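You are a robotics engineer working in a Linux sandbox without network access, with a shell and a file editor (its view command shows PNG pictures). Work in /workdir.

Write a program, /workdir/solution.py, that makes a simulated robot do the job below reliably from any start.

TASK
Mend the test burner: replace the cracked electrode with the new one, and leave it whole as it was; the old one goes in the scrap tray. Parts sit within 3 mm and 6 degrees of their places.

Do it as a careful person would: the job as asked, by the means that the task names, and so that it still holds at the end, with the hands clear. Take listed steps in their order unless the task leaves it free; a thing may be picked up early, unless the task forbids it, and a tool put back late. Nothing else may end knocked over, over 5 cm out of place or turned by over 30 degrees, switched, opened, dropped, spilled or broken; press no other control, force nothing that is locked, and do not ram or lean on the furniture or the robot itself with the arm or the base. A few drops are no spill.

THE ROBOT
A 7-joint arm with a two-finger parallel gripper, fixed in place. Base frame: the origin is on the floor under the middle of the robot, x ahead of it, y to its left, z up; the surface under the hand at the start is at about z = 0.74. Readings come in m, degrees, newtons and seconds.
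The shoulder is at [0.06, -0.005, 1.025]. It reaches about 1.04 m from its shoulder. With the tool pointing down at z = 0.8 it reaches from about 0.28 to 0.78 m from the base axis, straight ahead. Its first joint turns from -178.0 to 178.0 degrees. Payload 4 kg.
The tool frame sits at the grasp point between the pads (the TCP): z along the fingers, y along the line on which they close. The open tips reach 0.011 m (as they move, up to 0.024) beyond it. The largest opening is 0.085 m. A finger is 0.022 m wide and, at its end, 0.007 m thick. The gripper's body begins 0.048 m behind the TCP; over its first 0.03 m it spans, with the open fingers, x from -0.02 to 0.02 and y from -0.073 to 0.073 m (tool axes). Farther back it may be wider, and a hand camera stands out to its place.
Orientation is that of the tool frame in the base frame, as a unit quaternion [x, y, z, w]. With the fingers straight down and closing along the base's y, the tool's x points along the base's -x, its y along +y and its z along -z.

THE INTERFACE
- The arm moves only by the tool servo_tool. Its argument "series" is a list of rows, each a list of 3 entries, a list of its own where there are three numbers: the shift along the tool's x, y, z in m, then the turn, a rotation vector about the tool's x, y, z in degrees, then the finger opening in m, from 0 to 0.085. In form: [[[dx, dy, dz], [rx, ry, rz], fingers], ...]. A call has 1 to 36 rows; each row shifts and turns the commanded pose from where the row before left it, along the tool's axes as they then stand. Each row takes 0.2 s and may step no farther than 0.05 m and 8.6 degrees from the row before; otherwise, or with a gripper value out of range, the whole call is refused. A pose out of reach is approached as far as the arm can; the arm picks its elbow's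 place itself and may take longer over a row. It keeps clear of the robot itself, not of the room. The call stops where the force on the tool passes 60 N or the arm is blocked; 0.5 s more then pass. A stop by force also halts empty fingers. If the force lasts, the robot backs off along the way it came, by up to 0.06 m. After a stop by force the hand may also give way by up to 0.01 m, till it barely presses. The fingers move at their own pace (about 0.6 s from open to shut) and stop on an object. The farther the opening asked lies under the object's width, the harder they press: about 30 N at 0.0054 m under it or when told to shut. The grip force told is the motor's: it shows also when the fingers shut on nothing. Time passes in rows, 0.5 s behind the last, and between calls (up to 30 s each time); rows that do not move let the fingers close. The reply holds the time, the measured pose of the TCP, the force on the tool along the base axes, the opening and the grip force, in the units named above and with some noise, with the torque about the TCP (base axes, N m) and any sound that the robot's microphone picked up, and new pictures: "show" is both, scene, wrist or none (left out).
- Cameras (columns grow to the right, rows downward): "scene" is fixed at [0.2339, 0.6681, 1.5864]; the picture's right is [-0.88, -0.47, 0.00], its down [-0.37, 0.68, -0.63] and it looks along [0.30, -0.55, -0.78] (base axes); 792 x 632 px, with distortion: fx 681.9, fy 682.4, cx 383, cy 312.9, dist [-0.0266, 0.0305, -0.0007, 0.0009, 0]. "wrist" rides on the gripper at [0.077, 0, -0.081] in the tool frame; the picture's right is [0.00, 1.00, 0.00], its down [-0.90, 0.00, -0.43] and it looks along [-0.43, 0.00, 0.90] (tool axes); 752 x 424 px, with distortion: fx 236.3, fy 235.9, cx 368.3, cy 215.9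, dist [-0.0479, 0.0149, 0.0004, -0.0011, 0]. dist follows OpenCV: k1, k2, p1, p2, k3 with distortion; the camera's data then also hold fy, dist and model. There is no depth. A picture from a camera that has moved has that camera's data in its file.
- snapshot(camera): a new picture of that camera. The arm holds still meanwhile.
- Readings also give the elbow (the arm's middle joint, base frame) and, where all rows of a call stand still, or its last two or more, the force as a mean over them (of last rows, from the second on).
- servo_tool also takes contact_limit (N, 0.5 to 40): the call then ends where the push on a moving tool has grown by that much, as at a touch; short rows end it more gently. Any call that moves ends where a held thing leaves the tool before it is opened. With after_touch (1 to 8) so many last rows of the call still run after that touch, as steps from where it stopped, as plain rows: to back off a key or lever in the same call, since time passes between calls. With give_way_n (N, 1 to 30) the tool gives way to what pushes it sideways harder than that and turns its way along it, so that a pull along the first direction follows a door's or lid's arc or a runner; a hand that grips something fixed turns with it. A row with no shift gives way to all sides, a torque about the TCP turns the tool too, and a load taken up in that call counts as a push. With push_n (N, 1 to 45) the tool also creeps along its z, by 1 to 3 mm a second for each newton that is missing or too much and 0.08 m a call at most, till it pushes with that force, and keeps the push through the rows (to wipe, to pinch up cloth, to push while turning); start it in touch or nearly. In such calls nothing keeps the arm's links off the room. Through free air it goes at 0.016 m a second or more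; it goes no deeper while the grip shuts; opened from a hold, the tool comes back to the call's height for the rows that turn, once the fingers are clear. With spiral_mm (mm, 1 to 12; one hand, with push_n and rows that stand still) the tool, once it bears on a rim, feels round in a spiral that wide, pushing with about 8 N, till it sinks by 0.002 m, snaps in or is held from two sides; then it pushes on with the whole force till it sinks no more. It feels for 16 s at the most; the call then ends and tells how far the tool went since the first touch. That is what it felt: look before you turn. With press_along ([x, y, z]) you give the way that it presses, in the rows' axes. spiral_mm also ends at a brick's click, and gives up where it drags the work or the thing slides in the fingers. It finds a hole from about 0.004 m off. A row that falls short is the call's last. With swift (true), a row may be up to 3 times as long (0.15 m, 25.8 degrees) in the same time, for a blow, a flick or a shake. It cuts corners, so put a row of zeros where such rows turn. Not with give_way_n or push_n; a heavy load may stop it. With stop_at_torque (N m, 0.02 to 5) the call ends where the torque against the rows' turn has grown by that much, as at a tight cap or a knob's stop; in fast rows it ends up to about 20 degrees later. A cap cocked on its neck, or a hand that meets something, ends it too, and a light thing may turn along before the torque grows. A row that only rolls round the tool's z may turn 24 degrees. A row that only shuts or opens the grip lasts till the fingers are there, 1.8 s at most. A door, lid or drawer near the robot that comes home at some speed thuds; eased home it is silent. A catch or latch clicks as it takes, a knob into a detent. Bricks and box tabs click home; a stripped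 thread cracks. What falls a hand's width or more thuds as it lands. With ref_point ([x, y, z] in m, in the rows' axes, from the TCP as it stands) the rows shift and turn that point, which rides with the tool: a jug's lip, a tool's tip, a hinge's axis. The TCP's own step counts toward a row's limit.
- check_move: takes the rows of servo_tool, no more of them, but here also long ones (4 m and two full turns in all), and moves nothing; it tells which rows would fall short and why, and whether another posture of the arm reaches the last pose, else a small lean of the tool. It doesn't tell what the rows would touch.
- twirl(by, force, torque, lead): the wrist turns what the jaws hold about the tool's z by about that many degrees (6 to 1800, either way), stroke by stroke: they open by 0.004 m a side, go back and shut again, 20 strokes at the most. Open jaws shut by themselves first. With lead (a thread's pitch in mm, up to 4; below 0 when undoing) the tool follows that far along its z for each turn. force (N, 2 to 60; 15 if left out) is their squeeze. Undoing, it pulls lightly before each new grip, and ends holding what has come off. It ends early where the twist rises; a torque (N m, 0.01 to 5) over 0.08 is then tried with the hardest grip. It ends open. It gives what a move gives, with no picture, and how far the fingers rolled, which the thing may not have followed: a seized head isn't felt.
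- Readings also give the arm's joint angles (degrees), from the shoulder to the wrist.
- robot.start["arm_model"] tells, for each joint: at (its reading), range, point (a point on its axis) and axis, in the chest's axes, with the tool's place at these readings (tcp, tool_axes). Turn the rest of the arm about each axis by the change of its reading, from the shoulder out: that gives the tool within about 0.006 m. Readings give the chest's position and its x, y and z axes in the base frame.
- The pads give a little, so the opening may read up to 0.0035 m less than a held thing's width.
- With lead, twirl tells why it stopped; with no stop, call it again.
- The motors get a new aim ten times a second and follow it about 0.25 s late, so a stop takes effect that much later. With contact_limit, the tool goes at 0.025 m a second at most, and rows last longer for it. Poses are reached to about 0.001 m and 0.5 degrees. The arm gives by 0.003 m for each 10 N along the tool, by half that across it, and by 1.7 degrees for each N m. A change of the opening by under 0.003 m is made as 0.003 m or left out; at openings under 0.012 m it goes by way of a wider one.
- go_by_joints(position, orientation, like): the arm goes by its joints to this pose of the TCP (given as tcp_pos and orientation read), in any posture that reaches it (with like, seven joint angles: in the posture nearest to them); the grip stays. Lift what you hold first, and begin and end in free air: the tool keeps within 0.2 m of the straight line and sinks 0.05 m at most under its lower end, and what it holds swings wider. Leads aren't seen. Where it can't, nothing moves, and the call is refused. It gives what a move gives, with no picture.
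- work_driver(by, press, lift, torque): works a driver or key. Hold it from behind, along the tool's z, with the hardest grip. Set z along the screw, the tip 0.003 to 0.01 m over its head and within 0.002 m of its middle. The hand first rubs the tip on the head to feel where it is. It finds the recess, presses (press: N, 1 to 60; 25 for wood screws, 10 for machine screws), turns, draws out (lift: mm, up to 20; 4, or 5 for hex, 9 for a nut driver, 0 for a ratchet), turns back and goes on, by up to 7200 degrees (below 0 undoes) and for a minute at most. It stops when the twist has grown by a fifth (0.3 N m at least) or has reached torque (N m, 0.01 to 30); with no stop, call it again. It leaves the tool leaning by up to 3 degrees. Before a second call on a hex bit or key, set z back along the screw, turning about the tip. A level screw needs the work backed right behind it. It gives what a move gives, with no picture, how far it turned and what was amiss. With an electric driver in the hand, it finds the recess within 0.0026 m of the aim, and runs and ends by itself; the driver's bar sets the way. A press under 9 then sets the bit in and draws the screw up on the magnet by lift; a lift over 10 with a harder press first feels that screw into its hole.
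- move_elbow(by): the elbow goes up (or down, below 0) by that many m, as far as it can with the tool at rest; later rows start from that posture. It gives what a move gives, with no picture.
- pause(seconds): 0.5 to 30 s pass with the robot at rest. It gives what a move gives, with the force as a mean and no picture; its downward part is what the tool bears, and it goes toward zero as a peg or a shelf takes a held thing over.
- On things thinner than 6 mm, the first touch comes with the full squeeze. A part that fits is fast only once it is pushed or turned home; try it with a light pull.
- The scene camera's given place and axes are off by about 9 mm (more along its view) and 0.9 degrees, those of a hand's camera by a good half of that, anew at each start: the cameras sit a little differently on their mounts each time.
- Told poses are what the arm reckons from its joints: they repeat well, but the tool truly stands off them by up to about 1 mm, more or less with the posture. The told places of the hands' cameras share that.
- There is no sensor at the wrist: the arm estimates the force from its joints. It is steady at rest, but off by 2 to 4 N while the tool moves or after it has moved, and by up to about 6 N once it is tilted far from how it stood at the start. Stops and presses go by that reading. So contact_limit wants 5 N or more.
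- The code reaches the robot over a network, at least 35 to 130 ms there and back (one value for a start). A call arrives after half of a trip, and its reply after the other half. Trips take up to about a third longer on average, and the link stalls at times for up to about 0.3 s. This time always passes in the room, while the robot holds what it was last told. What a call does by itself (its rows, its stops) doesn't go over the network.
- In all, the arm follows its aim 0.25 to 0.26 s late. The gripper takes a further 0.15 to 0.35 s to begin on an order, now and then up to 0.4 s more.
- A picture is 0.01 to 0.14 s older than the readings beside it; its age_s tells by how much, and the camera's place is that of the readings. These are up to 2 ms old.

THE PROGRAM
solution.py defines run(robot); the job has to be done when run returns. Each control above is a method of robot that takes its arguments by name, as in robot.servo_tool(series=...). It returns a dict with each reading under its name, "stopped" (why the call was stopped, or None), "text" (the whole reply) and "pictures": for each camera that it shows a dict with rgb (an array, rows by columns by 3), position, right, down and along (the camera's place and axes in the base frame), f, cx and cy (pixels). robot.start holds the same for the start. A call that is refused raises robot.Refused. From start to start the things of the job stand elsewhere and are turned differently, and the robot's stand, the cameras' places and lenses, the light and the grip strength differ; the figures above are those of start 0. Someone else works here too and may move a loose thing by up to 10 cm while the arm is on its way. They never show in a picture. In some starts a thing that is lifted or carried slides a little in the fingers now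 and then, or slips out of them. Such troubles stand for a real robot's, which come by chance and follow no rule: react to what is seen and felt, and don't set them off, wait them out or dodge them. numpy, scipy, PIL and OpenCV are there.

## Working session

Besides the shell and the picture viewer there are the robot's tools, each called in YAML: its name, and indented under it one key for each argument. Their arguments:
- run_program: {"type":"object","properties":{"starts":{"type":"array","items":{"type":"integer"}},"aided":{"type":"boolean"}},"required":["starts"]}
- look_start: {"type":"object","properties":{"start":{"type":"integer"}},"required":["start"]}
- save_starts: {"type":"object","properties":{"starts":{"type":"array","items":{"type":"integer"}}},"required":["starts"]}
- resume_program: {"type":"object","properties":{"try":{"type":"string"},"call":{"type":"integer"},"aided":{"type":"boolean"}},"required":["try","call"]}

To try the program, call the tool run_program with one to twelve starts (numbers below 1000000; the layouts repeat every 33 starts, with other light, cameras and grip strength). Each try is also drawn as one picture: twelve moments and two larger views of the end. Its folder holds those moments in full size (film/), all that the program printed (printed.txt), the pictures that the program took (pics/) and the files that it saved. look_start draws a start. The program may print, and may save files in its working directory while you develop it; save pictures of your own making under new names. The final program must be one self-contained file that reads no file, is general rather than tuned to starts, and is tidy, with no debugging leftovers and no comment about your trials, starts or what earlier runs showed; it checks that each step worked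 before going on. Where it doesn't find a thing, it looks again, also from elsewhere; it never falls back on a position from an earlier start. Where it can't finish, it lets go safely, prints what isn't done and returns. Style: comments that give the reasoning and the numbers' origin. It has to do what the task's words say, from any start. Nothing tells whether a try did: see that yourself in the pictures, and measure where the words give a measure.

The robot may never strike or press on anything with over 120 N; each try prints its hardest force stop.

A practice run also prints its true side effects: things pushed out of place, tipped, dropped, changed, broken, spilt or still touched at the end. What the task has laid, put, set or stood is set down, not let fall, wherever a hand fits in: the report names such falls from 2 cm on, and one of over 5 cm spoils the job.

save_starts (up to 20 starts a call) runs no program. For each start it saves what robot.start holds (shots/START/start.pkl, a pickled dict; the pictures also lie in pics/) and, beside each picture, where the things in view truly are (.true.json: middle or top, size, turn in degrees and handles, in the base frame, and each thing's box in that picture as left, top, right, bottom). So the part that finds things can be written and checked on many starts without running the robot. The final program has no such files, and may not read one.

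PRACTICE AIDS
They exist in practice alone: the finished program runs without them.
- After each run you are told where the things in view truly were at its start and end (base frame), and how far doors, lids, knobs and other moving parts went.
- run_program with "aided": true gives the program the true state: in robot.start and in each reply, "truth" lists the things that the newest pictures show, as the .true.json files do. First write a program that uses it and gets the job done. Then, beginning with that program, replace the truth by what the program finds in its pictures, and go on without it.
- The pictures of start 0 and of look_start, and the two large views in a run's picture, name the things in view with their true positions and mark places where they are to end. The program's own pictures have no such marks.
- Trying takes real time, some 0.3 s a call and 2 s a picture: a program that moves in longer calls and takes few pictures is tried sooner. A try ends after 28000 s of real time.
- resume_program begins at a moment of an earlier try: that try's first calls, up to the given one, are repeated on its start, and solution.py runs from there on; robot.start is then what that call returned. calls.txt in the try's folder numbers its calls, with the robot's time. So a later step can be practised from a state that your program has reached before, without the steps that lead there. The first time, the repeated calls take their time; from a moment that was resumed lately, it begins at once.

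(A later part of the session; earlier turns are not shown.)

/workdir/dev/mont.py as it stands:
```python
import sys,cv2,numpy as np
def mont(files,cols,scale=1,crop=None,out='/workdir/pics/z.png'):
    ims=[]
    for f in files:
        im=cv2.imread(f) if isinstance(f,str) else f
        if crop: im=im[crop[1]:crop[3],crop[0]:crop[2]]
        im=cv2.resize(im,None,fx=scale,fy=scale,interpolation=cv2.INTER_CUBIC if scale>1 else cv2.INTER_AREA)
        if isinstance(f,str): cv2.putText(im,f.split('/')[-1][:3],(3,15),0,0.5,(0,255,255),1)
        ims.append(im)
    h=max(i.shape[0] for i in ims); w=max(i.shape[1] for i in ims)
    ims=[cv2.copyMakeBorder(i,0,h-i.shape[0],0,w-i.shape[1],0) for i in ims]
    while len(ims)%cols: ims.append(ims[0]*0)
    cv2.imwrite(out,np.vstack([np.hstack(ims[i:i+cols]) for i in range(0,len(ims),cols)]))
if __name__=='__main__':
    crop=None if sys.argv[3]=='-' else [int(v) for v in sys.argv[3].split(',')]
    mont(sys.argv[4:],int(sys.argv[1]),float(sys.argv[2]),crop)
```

```bash
cd /workdir/dev; ls; wc -l p*.py hooks.py lib.py; cat build.sh; cat p1_geometry.py p2_arm.py
```

```text
base.py
build.sh
c1.py
c2.py
c3.py
cal009.pkl
calib.py
e1.py
e2.py
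e3.py
e4.py
e5.py
e6.py
e7.py
fit1.pkl
fit2.pkl
fit3.pkl
hooks.py
lib.py
model0.py
mont.py
p1_geometry.py
p1_old.py
p2_arm.py
p3_things.py
p4_vision.py
p5_cell.py
p6_job.py
show.py
t0.py
t1.py
t2.py
t3.py
t4.py
  235 p1_geometry.py
  202 p1_old.py
  187 p2_arm.py
  165 p3_things.py
  286 p4_vision.py
  240 p5_cell.py
  330 p6_job.py
   77 hooks.py
   42 lib.py
 1764 total
#!/bin/bash
cd /workdir; cat dev/p1_geometry.py dev/p2_arm.py dev/p3_things.py dev/p4_vision.py dev/p5_cell.py dev/p6_job.py > final.py
if [ "$1" = final ]; then cp final.py solution.py; else cat final.py dev/hooks.py > solution.py; fi
python3 -m py_compile solution.py && wc -l final.py
import itertools
from functools import cached_property

import cv2
import numpy as np
from scipy.spatial import ConvexHull, cKDTree
from scipy.spatial.transform import Rotation

# ----------------------------------------------------------------------------
# Poses and solids.  Lengths are in metres, poses are 4x4 matrices.
# ----------------------------------------------------------------------------
MM = 1e-3
UP = np.array([0.0, 0.0, 1.0])


def pose(place=(0, 0, 0), axes=None):
    T = np.eye(4)
    T[:3, 3] = place
    if axes is not None:
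        T[:3, :3] = axes
    return T


def turn(axis, degrees):
    return Rotation.from_euler(axis, degrees, degrees=True).as_matrix()


def level(x, y, z, yaw=0.0):
    return pose((x, y, z), turn("z", yaw))


def inverse(T):
    return pose(-T[:3, :3].T @ T[:3, 3], T[:3, :3].T)


def apply(T, points):
    return np.asarray(points, float) @ T[:3, :3].T + T[:3, 3]


def shifted(T, by):
    return pose(T[:3, 3] + by, T[:3, :3])


def twist(v):
    """The pose made of the shift v[:3] and the rotation vector v[3:]."""
    return pose(v[:3], Rotation.from_rotvec(v[3:]).as_matrix())


def untwist(T):
    return np.r_[T[:3, 3], Rotation.from_matrix(T[:3, :3]).as_rotvec()]


def yaw_of(T):
    return np.degrees(np.arctan2(T[1, 0], T[0, 0]))


def tilt_of(T):
    return np.degrees(np.arccos(np.clip(T[2, 2], -1, 1)))


def wrapped(angle, period=360.0):
    return (angle + period / 2) % period - period / 2


def dot(a, b):
    return (a * b).sum(-1)


def unit(v):
    return v / np.maximum(np.linalg.norm(v, axis=-1, keepdims=True), 1e-12)


def line_samples(a, b, count):
    share = (np.arange(count)[:, None] + 0.5) / count
    return a + share * (b - a), np.tile(unit(b - a), (count, 1))


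def slab(start, step, low, high):
    """The range of t for which start + t * step lies between low and high."""
    step = np.where(np.abs(step) < 1e-12, 1e-12, step)
    a, b = (low - start) / step, (high - start) / step
    return np.minimum(a, b), np.maximum(a, b)


class Tube:
    """An upright cylinder, with a bore if it has one; sizes are given in mm.

    show names the edges worth measuring: t(op), b(ottom), s(ides), and the
    bore's m(outh) and f(loor).
    """

    def __init__(self, x, y, radius, z0, z1, bore=0.0, show="tbsm"):
        self.centre = np.array([x, y]) * MM
        self.radius, self.bore = radius * MM, bore * MM
        self.z0, self.z1 = z0 * MM, z1 * MM
        self.show = show

    def edges(self, eye, spacing, show):
        """Points on the edges seen from eye, with the edges' directions."""
        found = []
        for name, radius, z in (("t", self.radius, self.z1), ("b", self.radius, self.z0),
                                ("m", self.bore, self.z1), ("f", self.bore, self.z0)):
            if name in show and radius > 0:
                count = max(12, int(2 * np.pi * radius / spacing))
                a = np.arange(count) * 2 * np.pi / count
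                c, s = np.cos(a), np.sin(a)
                found.append((np.c_[self.centre + radius * np.c_[c, s], np.full(count, z)],
                              np.c_[-s, c, 0 * a]))
        to_eye = eye[:2] - self.centre
        if "s" in show and np.linalg.norm(to_eye) > self.radius:
            half = np.arccos(self.radius / np.linalg.norm(to_eye))
            for a in np.arctan2(to_eye[1], to_eye[0]) + np.array([-half, half]):
                xy = self.centre + self.radius * np.array([np.cos(a), np.sin(a)])
                found.append(line_samples(np.r_[xy, self.z0], np.r_[xy, self.z1],
                                          max(2, int((self.z1 - self.z0) / spacing))))
        return found

    def _across(self, start, step, radius):
        p, d = start[:, :2] - self.centre, step[:, :2]
        a = np.maximum((d * d).sum(1), 1e-14)
        middle = -(p * d).sum(1) / a
        square = middle ** 2 - ((p * p).sum(1) - radius ** 2) / a
        half = np.where(square > 0, np.sqrt(np.abs(square)), -1e3)
        return middle - half, middle + half

    def blocks(self, start, step, skin):
        """Which of the segments pass through the solid, shrunk by skin."""
        a0, a1 = self._across(start, step, self.radius - skin)
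        b0, b1 = slab(start[:, 2], step[:, 2], self.z0 + skin, self.z1 - skin)
        t0, t1 = np.maximum(np.maximum(a0, b0), 0), np.minimum(np.minimum(a1, b1), 1)
        hit = t0 < t1
        if self.bore:
            c0, c1 = self._across(start, step, self.bore + skin)
            hit &= (t0 < c0) | (t1 > c1)
        return hit

    def distance(self, points):
        """Signed distance to the solid, its bore counted as filled."""
        d = np.c_[np.linalg.norm(points[:, :2] - self.centre, axis=1) - self.radius,
                  np.maximum(self.z0 - points[:, 2], points[:, 2] - self.z1)]
        return np.linalg.norm(np.maximum(d, 0), axis=1) + np.minimum(d.max(1), 0)

    def outline(self):
        """Points whose convex hull is the solid."""
        a = np.arange(16) * np.pi / 8
        ring = self.centre + self.radius * np.c_[np.cos(a), np.sin(a)]
        return np.vstack([np.c_[ring, np.full(16, z)] for z in (self.z0, self.z1)])


class Box:
    """A box given by its ranges in mm along axes that may be turned.

    show names the edges worth measuring: t(op), b(ottom) and s(ides).
    """

    def __init__(self, xs, ys, zs, axes=np.eye(3), show="tbs"):
        self.low, self.high = np.sort(np.array([xs, ys, zs], float) * MM, axis=1).T
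        self.axes, self.show = axes, show

    def outline(self):
        ring = [(0, 0), (1, 0), (1, 1), (0, 1)]
        pick = np.array([(i, j, k) for k in (0, 1) for i, j in ring])
        return (self.low + pick * (self.high - self.low)) @ self.axes.T

    def edges(self, eye, spacing, show):
        c = self.outline()
        pairs = {"b": [(i, (i + 1) % 4) for i in range(4)],
                 "t": [(4 + i, 4 + (i + 1) % 4) for i in range(4)],
                 "s": [(i, i + 4) for i in range(4)]}
        return [line_samples(c[i], c[j], max(1, int(np.linalg.norm(c[i] - c[j]) / spacing)))
                for name in pairs if name in show for i, j in pairs[name]]

    def blocks(self, start, step, skin):
        t0, t1 = slab(start @ self.axes, step @ self.axes, self.low + skin, self.high - skin)
        return np.maximum(t0.max(1), 0) < np.minimum(t1.min(1), 1)

    def distance(self, points):
        p = points @ self.axes
        d = np.maximum(self.low - p, p - self.high)
        return np.linalg.norm(np.maximum(d, 0), axis=1) + np.minimum(d.max(1), 0)


class Body:
    """Solids and further straight edges (pairs of points in mm) at a pose."""

    def __init__(self, solids, T=None, lines=()):
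        self.solids, self.T = solids, T
        self.lines = np.array(lines, float) * MM

    def edges(self, eye, spacing, show=None):
        """Points on the edges and the edges' directions, in the base frame."""
        eye = apply(inverse(self.T), eye)
        found = [edge for solid in self.solids
                 for edge in solid.edges(eye, spacing, show or solid.show)]
        found += [line_samples(a, b, max(2, int(np.linalg.norm(b - a) / spacing)))
                  for a, b in self.lines]
        points, directions = (np.vstack(column) for column in zip(*found))
        return apply(self.T, points), directions @ self.T[:3, :3].T

    def rim(self, eye, spacing, width):
        """The silhouette: points, directions, and steps of this width to its inside."""
        points, directions = self.edges(eye, spacing, "tbsmf")
        rays = unit(points - eye)
        across = width * unit(np.cross(directions, rays))
        left, right = (self.hides(points + side * across + 0.5 * rays, eye, 0) for side in (1, -1))
        keep = left != right
        return points[keep], directions[keep], np.where(left[:, None], across, -across)[keep]

    def hides(self, points, eye, skin):
        back = inverse(self.T)
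        start = apply(back, points)
        step = apply(back, eye) - start
        return np.any([solid.blocks(start, step, skin) for solid in self.solids], axis=0)

    def distance(self, points):
        local = apply(inverse(self.T), points)
        return np.min([solid.distance(local) for solid in self.solids], axis=0)

    @cached_property
    def wireframe(self):
        """Points 4 mm apart on all edges, in the body's own frame."""
        return np.vstack([points for solid in self.solids for eye in np.eye(3)[:2]
                          for points, _ in solid.edges(eye, 4 * MM, "tbs" if eye[0] else "s")])

    def clearance(self, others, floor=-np.inf, most=0.03):
        """The least distance to the floor and the other bodies, counted up to most."""
        mine = apply(self.T, self.wireframe)
        least = min(most, mine[:, 2].min() - floor)
        for other in others:
            theirs = apply(other.T, other.wireframe)
            for body, own, points in ((self, mine, theirs), (other, theirs, mine)):
                if least > 0:
                    near = np.all((points > own.min(0) - least) & (points < own.max(0) + least), 1)
                    least = body.distance(points[near]).min(initial=least)
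        return least


# ----------------------------------------------------------------------------
# The arm
# ----------------------------------------------------------------------------
FINGERS_DOWN = np.diag([-1.0, 1.0, -1.0])
WIDEST = 0.085


class Setback(Exception):
    """A step did not work out; looking afresh and trying again may help."""


class Lost(Setback):
    """A thing was looked for everywhere in vain."""


def tip_reach(gap):
    """How far the finger tips lie beyond the TCP.

    Each finger swings on a 57.5 mm link, which gives the data sheet's 11 mm
    when open and 24 mm when shut.
    """
    return np.sqrt(0.0575 ** 2 - (gap / 2 - 0.0055) ** 2) - 0.033


def tool_axes(yaw, lean=0.0):
    """Fingers down at this yaw; a lean above 0 points them to the camera's side."""
    return turn("z", yaw) @ FINGERS_DOWN @ turn("y", lean)


def lean_and_yaw(axes):
    """Split tool axes into a level rotation vector and the yaw made before it."""
    about = np.cross(-UP, axes[:, 2])
    lean = unit(about) * np.arctan2(np.linalg.norm(about), -axes[2, 2])
    return lean, yaw_of(Rotation.from_rotvec(-lean).as_matrix() @ axes @ FINGERS_DOWN)


class Arm:
    """Absolute moves on top of servo_tool's relative rows.

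    Rows chain from the commanded pose, which the robot does not tell, so it is
    tracked here as aim.
    """

    def __init__(self, robot):
        self.robot = robot
        self.opening = WIDEST
        self._read(robot.start)
        self.aim = self.tool.copy()
        model = robot.start["arm_model"]
        chest = pose(robot.start["chest position"], np.array(robot.start["chest axes"]).T)
        joints = apply(chest, model["point"])
        self.shoulder, elbow, wrist = joints[1], joints[3], joints[5]
        self.upper_arm = np.linalg.norm(elbow - self.shoulder)
        self.forearm = np.linalg.norm(wrist - elbow)
        self.hand_length = np.linalg.norm(apply(chest, model["tcp"]) - wrist)

    def _read(self, reply):
        self.reply = reply
        self.tool = pose(reply["tcp_pos"], Rotation.from_quat(reply["orientation"]).as_matrix())
        self.gap = reply["finger_gap"]
        self.force = np.array(reply["force"])
        return reply

    def bearing(self, place):
        return np.degrees(np.arctan2(place[1] - self.shoulder[1], place[0] - self.shoulder[0]))

    def upright_posture(self, T):
        """Stretch (share of full), elbow, wrist bend and wrist roll with the elbow on top.

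        T may be a whole stack of poses.
        """
        x, y, z, place = np.moveaxis(T[..., :3, :], -1, 0)
        to_wrist = place - self.hand_length * z - self.shoulder
        far = np.linalg.norm(to_wrist, axis=-1, keepdims=True)
        along = (far ** 2 + self.upper_arm ** 2 - self.forearm ** 2) / (2 * far)
        ahead = to_wrist / far
        left = unit(np.cross(UP, ahead))
        rise = np.sqrt(np.maximum(self.upper_arm ** 2 - along ** 2, 0.0))
        elbow = along * ahead + rise * np.cross(ahead, left)
        forearm = unit(to_wrist - elbow)
        bend = np.degrees(np.arccos(np.clip(dot(forearm, z), -1, 1)))
        # The last joint reads 0 where the tool's y lies against the axis of the bend.
        hinge = np.cross(forearm, z)
        hinge *= np.sign(dot(hinge, left))[..., None]
        roll = np.degrees(np.arctan2(dot(hinge, x), -dot(hinge, y)))
        return far[..., 0] / (self.upper_arm + self.forearm), self.shoulder + elbow, bend, roll

    def strain(self, T):
        """Below 1 for a pose that keeps a margin to every limit of the arm.

        The limits are 117 degrees of bend and 175 of roll; the stretch is
        0.33 with the elbow folded and 1 with it straight.  A bend near 0
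        leaves the roll undefined.
        """
        stretch, _, bend, roll = self.upright_posture(T)
        return np.max([abs(stretch - 0.675) / 0.305, abs(bend - 62) / 50, abs(roll) / 160], axis=0)

    def _path(self, start, start_yaw, goal, step):
        """Poses from start to goal, eased at both ends, and the goal's yaw.

        The hand never turns through the side where its last joint ends, which
        is where the camera faces the robot.
        """
        lean0, _ = lean_and_yaw(start[:3, :3])
        lean1, yaw1 = lean_and_yaw(goal[:3, :3])
        middle = self.bearing(goal[:3, 3]) + 180
        if abs(wrapped(yaw1 - start_yaw)) < 20 and abs(start_yaw - middle) < 200:
            middle = start_yaw
        yaw1 = middle + wrapped(yaw1 - middle)
        swing = abs(yaw1 - start_yaw) + np.degrees(np.linalg.norm(lean1 - lean0))
        rows = max(np.linalg.norm(goal[:3, 3] - start[:3, 3]) / step, swing / 8.0)
        count = int(np.ceil(max(rows, 1e-6)))
        weights = np.r_[0.4, np.ones(count), 0.4] if count > 2 else np.ones(count)
        return [pose(start[:3, 3] + s * (goal[:3, 3] - start[:3, 3]),
                     Rotation.from_rotvec(lean0 + s * (lean1 - lean0)).as_matrix()
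                     @ tool_axes(start_yaw + s * (yaw1 - start_yaw)))
                for s in np.cumsum(weights) / weights.sum()], yaw1

    def _yaw(self):
        """The aim's yaw, counted on through full turns as the last joint has made them."""
        near = self.bearing(self.aim[:3, 3]) + 180 + self.reply["joint angles"][6]
        return near + wrapped(lean_and_yaw(self.aim[:3, :3])[1] - near)

    def way(self, goals, step):
        """The poses, one for each row, from the aim through the goals."""
        path, yaw = [self.aim], self._yaw()
        for goal in goals:
            part, yaw = self._path(path[-1], yaw, goal, step)
            path += part
        return path

    def move(self, *goals, step=0.04, opening=None, rest=0, look=False, touch=None):
        """Go through the goals in straight lines; True if a touch ended the move.

        step is the way per row, rest a number of still rows at the end, and
        touch the rise of force in N that ends the move.
        """
        if opening is not None:
            self.opening = opening
        path = self.way(goals, step)
        path += [path[-1]] * rest
        for first in range(0, len(path) - 1, 36):
            piece = path[first:first + 37]
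            steps = [untwist(inverse(a) @ b) for a, b in zip(piece, piece[1:])]
            options = {"contact_limit": touch} if touch else {}
            if look and first + 37 >= len(path):
                options["show"] = "wrist"
            self._read(self.robot.servo_tool(
                series=[[s[:3].tolist(), np.degrees(s[3:]).tolist(), self.opening] for s in steps],
                **options))
            if self.reply["stopped"]:
                if touch and "as much as was asked" in self.reply["stopped"]:
                    self.aim = self._nearest_on(piece)
                    return True
                self.aim = self.tool.copy()
                raise Setback("the arm was stopped: " + self.reply["stopped"])
            self.aim = piece[-1]
        miss = untwist(inverse(self.aim) @ self.tool)
        if not touch and (np.linalg.norm(miss[:3]) > 0.008 or np.linalg.norm(miss[3:]) > 0.06):
            self.aim = self.tool.copy()
            raise Setback("the arm fell short of its goal")
        if not touch and goals:
            # Single readings scatter by 0.4 mm about the commanded pose; a
            # small share of each keeps the aim from drifting off it.
            self.aim = self.aim @ twist(0.15 * np.clip(miss, -0.0012, 0.0012))
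        return False

    def _nearest_on(self, path):
        """After a touch the robot commands the point of the path that the tool got to."""
        options = []
        for a, b in zip(path, path[1:]):
            way = b[:3, 3] - a[:3, 3]
            share = (self.tool[:3, 3] - a[:3, 3]) @ way / max(way @ way, 1e-12)
            options.append(a @ twist(np.clip(share, 0, 1) * untwist(inverse(a) @ b)))
        return min(options, key=lambda T: np.linalg.norm(T[:3, 3] - self.tool[:3, 3]))

    def grip(self, opening):
        """Five rows cover the fingers' delay of up to 0.75 s and their way."""
        self.move(opening=opening, rest=5)

    def raise_elbow(self):
        """Turning the hand swings the elbow sideways and down, toward the bench."""
        top = self.upright_posture(self.tool)[1]
        if np.linalg.norm(top - self.reply["elbow"]) > 0.1:
            self._read(self.robot.move_elbow(by=float(max(top[2] - self.reply["elbow"][2], 0.02))))
```

```bash
cd /workdir/dev; cat p3_things.py p4_vision.py
```

```text
# ----------------------------------------------------------------------------
# The things of the job.  Sizes are in mm, from fits to close wrist pictures.
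# Each thing's origin is the middle of its foot.
# ----------------------------------------------------------------------------
BENCH_HEIGHT = 0.74  # as the task gives it; the survey measures it
CORNERS = [(1, 1), (1, -1), (-1, 1), (-1, -1)]


class Thing(Body):
    """A body that can be found in pictures; its pose is None while unknown.

    grain: the step in mm of the search for it.
    cues: pairs of a colour and the solids (None for all) whose silhouette has it.
    rests: the ways it can be turned while it rests on a level top.
    mark: a colour and the points that show it, which tell the thing's yaw.
    rim_only: it is of one colour, so that only its silhouette makes edges.
    """

    def __init__(self, name, solids, grain, cues, rests, mark=None, lines=(), rim_only=False):
        super().__init__(solids, None, lines)
        self.name, self.grain, self.mark, self.rim_only = name, grain * MM, mark, rim_only
        self.cues = [(colour, some or solids) for colour, some in cues]
        self.middle = (self.wireframe.min(0) + self.wireframe.max(0)) / 2
        self.rests = [self.resting(axes) for axes in rests]

    def resting(self, axes):
        """The pose with these axes that has its middle over the origin and lies on z = 0."""
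        x, y, _ = axes @ self.middle
        return pose((-x, -y, -(self.wireframe @ axes[2]).min()), axes)

    def centre(self):
        return apply(self.T, self.middle)


class Part(Thing):
    """A thing that is carried, and that has a seat on the burner.

    seat: its place in the burner's frame; entry: from how high over the seat it can touch.
    width, waist: its width where it is gripped, and the height of that place.
    depth: how far the finger tips best go beyond the waist.
    sides: the angle between the directions from which it can be gripped.
    period: the turn after which it fits the seat again, 0 if it is round.
    """

    def __init__(self, *args, seat, entry, width, waist, depth, sides, period, **more):
        super().__init__(*args, **more)
        self.seat = pose(np.multiply(seat, MM))
        self.entry, self.width = entry * MM, width * MM
        self.waist, self.depth = waist * MM, depth * MM
        self.sides, self.period = sides, period


def turned(period, step, tilt=0.0):
    return [turn("z", yaw) @ turn("y", tilt) for yaw in np.arange(0, period, step)]


def make_burner():
    """The fixed part.  Its x points to the copper gas pipe, away from the electrode."""
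    solids = [Box((-68, 68), (-91, 91), (0, 8), show="t"),
              Box((-65.3, 65.3), (-69.3, 69.3), (8, 30), show="t"),
              Box((-67.5, 67.5), (-71.5, 71.5), (8, 27), show=""),
              Tube(0, 0, 40.2, 30, 30.3, show="t"),
              Tube(0, 0, 21, 30, 45.4, 13.6, show="tm"),
              Tube(-31, 0, 9, 30, 45.3, 5, show="tm"),
              Box((67, 108), (-5, 5), (0, 24), show="")]
    solids += [Tube(63 * a, 83 * b, 6, 8, 8.6, show="t") for a, b in CORNERS]
    solids += [Tube(45 * a, 45 * b, 9.7, 30, 34, 6.2, show="tbmf") for a, b in CORNERS]
    pipe = [(x, y, 20) for x in (78, 84, 90, 96) for y in (-2, 0, 2)]
    return Thing("burner", solids, 5, [("other", None)], turned(1, 1), ("brass", pipe))


def make_whole_burner():
    """The burner with its parts on, as it looks from afar."""
    solids = [Box((-68, 68), (-91, 91), (0, 8)), Box((-66, 66), (-70, 70), (8, 30)),
              Tube(0, 0, 36, 30, 90)]
    cues = [("other", None), ("dark", [Tube(0, 0, 24, 66, 90)])]
    return Thing("burner", solids, 10, cues, turned(180, 15))


def make_tray():
    solids = [Box((-58, 58), (-78, 78), (0, 6))]
    for side in (1, -1):
        solids += [Box((46 * side, 60 * side), (-80, 80), (0, 35)),
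                   Box((-60, 60), (66 * side, 80 * side), (0, 35))]
    return Thing("scrap tray", solids, 6, [("red", None)], turned(180, 10), rim_only=True)


def make_board():
    solids = [Box((-28, 28), (-35, 35), (0, 8.4), show="t"),
              Tube(0, 0, 8.1, 8.4, 19.2, 5.15, show="tm")]
    return Thing("spare socket", solids, 4, [("pale", None)], turned(180, 15))


def make_leaflet(facing):
    """An A3 card that leans back 27 degrees, toward its x, over a flat foot."""
    solids = [Box((-3, 0), (-210, 210), (0, 297), turn("y", 26.8)),
              Box((0, 190), (-200, 200), (0, 2))]
    rests = [turn("z", facing + yaw) for yaw in range(-30, 31, 4)]
    return Thing("leaflet", solids, 12, [("other", None)], rests, rim_only=True)


def make_support():
    """It is gripped by its hub, between the arms."""
    solids = [Tube(0, 0, 18, 49, 60.5, 10.8)]
    solids += [Box((16, 68.7), (-4, 4), (50, 59), turn("z", 45 + 90 * k)) for k in range(4)]
    solids += [Tube(45 * a, 45 * b, 4.7, 0, 51) for a, b in CORNERS]
    return Part("pan support", solids, 3, [("dark", None)], turned(90, 5), rim_only=True,
                seat=(0, 0, 30), entry=4, width=36, waist=55, depth=6.5, sides=90, period=90)


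def make_cap():
    solids = [Tube(0, 0, 25.3, 6.5, 13.4), Tube(0, 0, 17.5, 0, 6.5)]
    return Part("cap", solids, 3, [("dark", None)], turned(1, 1), rim_only=True,
                seat=(0, 0, 60), entry=5.3, width=50.6, waist=10, depth=6, sides=15, period=0)


def make_crown():
    """It is gripped by its brass ring.  The notch for the electrode is on the side of -x."""
    solids = [Tube(0, 0, 22.8, 20.6, 33.3, 18.9), Tube(0, 0, 38, 17, 20.6, show="tb"),
              Tube(0, 0, 12.8, 0, 17, show=""), Tube(0, 0, 8.7, 20.6, 25.7, show="t")]
    cues = [("brass", [Tube(0, 0, 22.8, 20.6, 33.3)]), ("other", None)]
    notch = [(x, y, 19) for x in (-28, -31, -34) for y in (-4, -2, 0, 2, 4)]
    flanks = [((-24.5, y, 20.6), (-37, y, 20.6)) for y in (5.15, -5.15)]
    return Part("flame crown", solids, 3, cues, turned(1, 1), ("bench", notch), flanks,
                seat=(0, 0, 32), entry=23, width=45.6, waist=29, depth=5, sides=10, period=360)


def make_electrode(name, colour):
    """Body, collar and stem; lying on its collar and its shoulder, it is tilted 101 degrees."""
    solids = [Tube(0, 0, 4.05, 15, 33.5), Tube(0, 0, 7.6, 12, 15), Tube(0, 0, 3.7, 0, 12),
              Tube(0, 0, 1, 33.5, 39)]
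    rests = turned(1, 1) + turned(360, 15, 101)
    return Part(name, solids, 2, [(colour, solids[:3])], rests, rim_only=True,
                seat=(-31, 0, 33), entry=12.3, width=8.1, waist=28, depth=8, sides=15, period=0)


def make_hand(tool, gap, sweep=0.0, whole=False):
    """What the hand fills and hides, from the data sheet and the pictures.

    With sweep it takes in the fingers' way to an opening that much wider, and
    with whole also what lies behind the wrist camera's view.
    """
    inner, outer, tip = gap / 2 / MM, (gap + sweep) / 2 / MM, tip_reach(gap) / MM
    solids = [Box((-22, 22), (-42, 42), (-80, -58))]
    for side in (1, -1):
        solids += [Box((-11, 11), (side * inner, side * (outer + 7)), (tip - 38, tip)),
                   Box((-8, 8), (side * (inner + 6), side * (outer + 15)), (tip - 38, tip - 12)),
                   Box((-18, 18), (side * inner, side * (outer + 30)), (tip - 58, tip - 41)),
                   Box((-20, 20), (0, side * max(outer + 32, 64)), (-80, tip - 58))]
    if whole:
        solids += [Tube(0, 0, 48, -330, -78), Box((45, 103), (-25, 25), (-135, -58)),
                   Box((-72, 88), (-50, 50), (-180, -100))]
    return Body(solids, tool)


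def make_pad_edges(tool, gap):
    """Those edges of the pads that the wrist camera always sees."""
    inner, tip = gap / 2 / MM, tip_reach(gap) / MM
    lines = [((-11, 0.18, -24), (-11, 0.18, -2)), ((-9, 0.18, 0.4), (7, 0.18, 0.4)),
             ((11, 1, -3.2), (11, 5.5, -3.2)), ((11, 6.56, -10), (11, 6.56, -4)),
             ((11, 1.5, -35), (11, 1.5, -4)), ((11, 2, -37.2), (11, 5, -37.2))]
    return Body([], tool, [[(x, side * (inner + y), tip + z) for x, y, z in line]
                           for line in lines for side in (1, -1)])


# ----------------------------------------------------------------------------
# Pictures
# ----------------------------------------------------------------------------
BENCH_COLOUR = np.array([59.0, 119.0, 94.0])  # each picture is balanced to this


def ramp(value, start, end):
    return np.clip((value - start) / (end - start), 0, 1)


class Mount:
    """How a camera truly sits, relative to its told place."""

    def __init__(self):
        self.T = np.eye(4)


class View:
    """A picture, freed of distortion and colour cast, and the hand that is in it."""

    def __init__(self, picture, mount, hand):
        self.mount, self.hand = mount, hand
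        axes = np.c_[picture["right"], picture["down"], picture["along"]]
        self.told = pose(picture["position"], Rotation.from_matrix(axes).as_matrix())
        self.focal = np.array([picture["f"], picture.get("fy", picture["f"])])
        self.middle = np.array([picture["cx"], picture["cy"]])
        self.size = picture["rgb"].shape[1::-1]
        matrix = np.vstack([np.c_[np.diag(self.focal), self.middle], UP])
        maps = cv2.initUndistortRectifyMap(matrix, np.array(picture.get("dist", [0.0] * 5)), None,
                                           matrix, self.size, cv2.CV_32FC1)
        image = cv2.remap(picture["rgb"].astype(np.float32), *maps, cv2.INTER_CUBIC,
                          borderMode=cv2.BORDER_REPLICATE)
        image = np.maximum(cv2.GaussianBlur(image, (0, 0), 0.6), 0)
        r, g, b = image.transpose(2, 0, 1)
        mat = (g - r > 0.2 * (g + r) + 5) & (g > b)
        if mat.sum() > 1000:
            image *= np.float32(BENCH_COLOUR / np.median(image[mat], axis=0))
        self.image = image
        self.colours = self._colours()

    def _colours(self):
        """How far each pixel belongs to each colour, from 0 to 1.

        The hues keep their ratios in shade (the mat's green is 0.33); light and
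        dark overlap, since a gloss on black is as bright as white in shade.
        """
        r, g, b = self.image.transpose(2, 0, 1)
        green = (g - r) / (g + r + 10)
        bench = ramp(green, 0.13, 0.23) * ramp(g - b, -3, 3)
        red = ramp(green, -0.18, -0.3)
        brass = ramp((r - b) / (r + b + 10), 0.22, 0.36) * (1 - red)
        other = (1 - bench) * (1 - red)
        grey = other * (1 - brass)
        return {"bench": bench, "red": red, "brass": brass, "other": other,
                "pale": grey * ramp(g, 65, 105), "dark": grey * ramp(g, 140, 95)}

    @property
    def camera(self):
        return self.told @ self.mount.T

    @property
    def eye(self):
        return self.camera[:3, 3]

    def project(self, points):
        local = apply(inverse(self.camera), points)
        spots = self.focal * local[..., :2] / np.maximum(local[..., 2:], 1e-4) + self.middle
        return np.clip(spots, -3e4, 3e4)

    def shows(self, points, margin=6):
        spots = self.project(points)
        return np.all((spots > margin) & (spots < np.array(self.size) - margin), axis=-1)

    def sample(self, layer, points):
        """The layer's values at the points; 0 outside the picture."""
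        spots = self.project(points).astype(np.float32).reshape(-1, 2)
        values = [cv2.remap(layer, spots[None, k:k + 30000], None, cv2.INTER_LINEAR)[0]
                  for k in range(0, len(spots), 30000)]
        return np.concatenate(values).reshape(points.shape[:-1] + layer.shape[2:])

    def uncovered(self, bodies, above=-np.inf):
        """1 where neither the hand shows nor a solid that rises above this height."""
        covered = np.zeros(self.size[::-1], np.uint8)
        for body in bodies + [self.hand]:
            for solid in body.solids:
                corners = apply(body.T, solid.outline())
                if corners[:, 2].max() > above:
                    self._paint(covered, corners)
        return np.float32(cv2.dilate(covered, np.ones((3, 3), np.uint8)) == 0)

    def _paint(self, canvas, corners, near=0.02):
        depth = apply(inverse(self.camera), corners)[:, 2] - near
        front = depth > 0
        if front.any():
            share = (depth[front, None] / (depth[front, None] - depth[~front]))[..., None]
            cuts = corners[front, None] * (1 - share) + corners[~front] * share
            spots = self.project(np.vstack([corners[front], cuts.reshape(-1, 3)]))
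            cv2.fillConvexPoly(canvas, cv2.convexHull(np.int32(spots + 0.5)), 1)


# ----------------------------------------------------------------------------
# Finding a thing roughly, by the colours on both sides of its silhouette
# ----------------------------------------------------------------------------
def grid(middle, radius, step):
    """Level places round middle."""
    line = np.arange(-np.floor(radius / step), np.floor(radius / step) + 1) * step
    x, y = (v.ravel() for v in np.meshgrid(line, line))
    return np.c_[x, y, 0 * x][np.hypot(x, y) <= radius] + middle


def cue_layers(thing, views, others, above=-np.inf):
    layers = []
    for view in views:
        free = view.uncovered(others, above)
        layers += [(view, solids, np.dstack([view.colours[colour], free]))
                   for colour, solids in thing.cues]
    return layers


def likeness(thing, T, layers, shifts=np.zeros((1, 3))):
    """For each shift of the pose T: up to 1 where the pictures show the thing.

    What is covered counts for nothing, but half of the rim has to be seen.
    """
    total, seen, count = np.zeros(len(shifts)), np.zeros(len(shifts)), 0
    for view, solids, layer in layers:
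        points, _, inward = Body(solids, T).rim(view.eye, 1.5 * thing.grain, thing.grain)
        if len(points) and view.shows(points).any():
            inner, outer = (view.sample(layer, points + side * inward + shifts[:, None])
                            for side in (1, -1))
            free = inner[..., 1] * outer[..., 1]
            total += (free * (inner[..., 0] - outer[..., 0])).sum(1)
            seen += free.sum(1)
            count += len(points)
    return total / np.maximum(seen, max(count / 2, 1))


def candidates(thing, views, others, places, rests):
    """Poses of the thing with their likeness, the best first.

    The silhouette is drawn once for each tile of places, since it hardly
    changes within a tenth of the way to the camera.
    """
    found = []
    tile = 0.25 * min(view.eye[2] - places[:, 2].max() for view in views)
    for height in np.unique(places[:, 2]):
        layers = cue_layers(thing, views, others, height + MM)
        here = places[places[:, 2] == height]
        cells = np.floor((here[:, :2] - here[:, :2].min(0)) / tile) @ [1000, 1]
        for cell in np.unique(cells):
            some = here[cells == cell]
            bulk = some[:, None] + apply(rests[0], thing.middle * [[0.5], [1], [1.8]])
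            if max(view.sample(layer, bulk).prod(-1).max() for view, _, layer in layers) < 0.5:
                continue
            middle = some.mean(0)
            for rest in rests:
                scores = likeness(thing, shifted(rest, middle), layers, some - middle)
                found.append((scores.max(), shifted(rest, some[scores.argmax()])))
    return sorted(found, key=lambda entry: -entry[0])


# ----------------------------------------------------------------------------
# Measuring a pose finely, by laying the model's edges on the picture's
# ----------------------------------------------------------------------------
class Trace:
    """A body's edge points, each with the picture's edge nearest to it."""

    def __init__(self, view, body, others, reach):
        self.view, self.body = view, body
        pixel = np.linalg.norm(body.T[:3, 3] - view.eye) / view.focal[0]
        if getattr(body, "rim_only", False):
            points, directions, _ = body.rim(view.eye, 2.5 * pixel, 0.4 * pixel)
        else:
            points, directions = body.edges(view.eye, 2.5 * pixel)
        seen = view.shows(points)
        for other in others + [body]:
            if other.solids:
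                seen &= ~other.hides(points, view.eye, 0.15 * MM if other is body else -1.5 * pixel)
        points, directions = points[seen], directions[seen]
        spots = view.project(points)
        along = unit(view.project(points + 1e-4 * directions) - spots)
        self.points = apply(inverse(body.T), points)
        self.normals = along[:, ::-1] * [1, -1]
        self.spots, self.weights = spots, np.zeros(len(spots))
        if len(spots):
            offsets, strengths = self._nearest_edges(spots, along, reach)
            self.spots = spots + offsets[:, None] * self.normals
            self.weights = ramp(strengths, 4, 16)  # the grain makes up to 4 grey levels a pixel

    def _nearest_edges(self, spots, along, reach):
        offsets = np.arange(-reach - 1, reach + 1.01, 0.5)
        lines = spots[:, None] + offsets[:, None] * self.normals[:, None]
        profile = np.mean([cv2.remap(self.view.image, np.float32(lines + k * along[:, None]), None,
                                     cv2.INTER_CUBIC) for k in (-1.2, 0, 1.2)], axis=0)
        slope = np.linalg.norm(profile[:, 2:] - profile[:, :-2], axis=2)
        before, at, after = slope[:, :-2], slope[:, 1:-1], slope[:, 2:]
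        offsets = offsets[2:-2]
        peaks = (at > before) & (at >= after)
        worth = peaks * at * np.exp(-0.5 * (offsets / (0.6 * reach)) ** 2)
        best = np.arange(len(spots)), worth.argmax(1)
        a, b, c = before[best], at[best], after[best]
        finer = np.clip(0.25 * (a - c) / np.minimum(a - 2 * b + c, -1e-6), -0.25, 0.25)
        return offsets[best[1]] + finer, b * peaks[best]

    def misses(self):
        """How far, in pixels, each picture edge lies from the model's."""
        spots = self.view.project(apply(self.body.T, self.points))
        return ((self.spots - spots) * self.normals).sum(1)

    def slopes(self, frame):
        """The edges' motion in pixels for a twist of the body in this frame."""
        camera, points = self.view.camera, apply(self.body.T, self.points)
        local = apply(inverse(camera), points)
        sideways = self.normals * self.view.focal / local[:, 2:]
        inward = -(sideways * local[:, :2]).sum(1) / local[:, 2]
        pull = np.c_[sideways, inward] @ camera[:3, :3].T @ frame[:3, :3]
        return np.c_[pull, np.cross(apply(inverse(frame), points), pull)]


class Freedom:
    """How far a body or a mount may be from where it is believed to be.

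    The spreads are in mm along, then in degrees about, the axes of frame.
    """

    def __init__(self, owner, spreads, frame=np.eye(4)):
        self.owner, self.frame, self.start = owner, frame, owner.T
        self.spreads = np.r_[np.multiply(spreads[:3], MM), np.radians(spreads[3:])]
        self.moved = np.zeros(6)

    def slopes(self, trace):
        if self.owner is trace.body:
            return trace.slopes(self.frame @ twist(self.moved))
        if self.owner is trace.view.mount:
            return -trace.slopes(trace.view.camera)
        return np.zeros((len(trace.points), 6))

    def move(self, by):
        self.moved = untwist(twist(self.moved) @ twist(by))
        if isinstance(self.owner, Mount):
            self.owner.T = self.start @ twist(self.moved)
        else:
            self.owner.T = self.frame @ twist(self.moved) @ inverse(self.frame) @ self.start


def adjust(traces, freedoms, slack):
    """Least squares over the freedoms; misses beyond slack pixels count little."""
    spreads = np.concatenate([freedom.spreads for freedom in freedoms])
    for _ in range(3):
        misses = np.concatenate([trace.misses() for trace in traces])
        weights = np.concatenate([trace.weights for trace in traces]) / (1 + (misses / slack) ** 2)
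        slopes = spreads * np.block([[freedom.slopes(trace) for freedom in freedoms]
                                     for trace in traces])
        moved = np.concatenate([freedom.moved for freedom in freedoms]) / np.maximum(spreads, 1e-9)
        change = np.linalg.solve(slopes.T @ (weights[:, None] * slopes) + np.eye(len(spreads)),
                                 slopes.T @ (weights * misses) - moved * (spreads > 0))
        for freedom, by in zip(freedoms, (change * spreads).reshape(-1, 6)):
            freedom.move(by)


def agreement(traces):
    """The share of the model's edges in sight that the pictures have too."""
    hits = np.concatenate([(np.abs(t.misses()) < 0.9) & (t.weights > 0.15) for t in traces])
    return hits.sum() / max(len(hits), 20)


def measure(thing, views, others, spreads, frame=None, reaches=(4, 3, 2, 2)):
    """Correct the thing's pose from the views and return the agreement."""
    freedom = Freedom(thing, spreads, pose(thing.centre()) if frame is None else frame)
    for reach in reaches:
        traces = [Trace(view, thing, others + [view.hand], reach) for view in views]
        adjust(traces, [freedom], reach / 3)
    return agreement(traces)


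def turn_to_mark(thing, views, others, step):
    """Turn the thing about its axis, by a multiple of step, to where its mark shows."""
    colour, points = thing.mark
    poses = [thing.T @ level(0, 0, 0, yaw) for yaw in np.arange(0, 360, step)]
    spots = np.array([apply(T, np.multiply(points, MM)) for T in poses])
    shown = np.mean([view.sample(view.colours[colour] * view.uncovered(others), spots).mean(1)
                     for view in views], axis=0)
    thing.T = poses[shown.argmax()]
    return shown.max() - np.median(shown)
```

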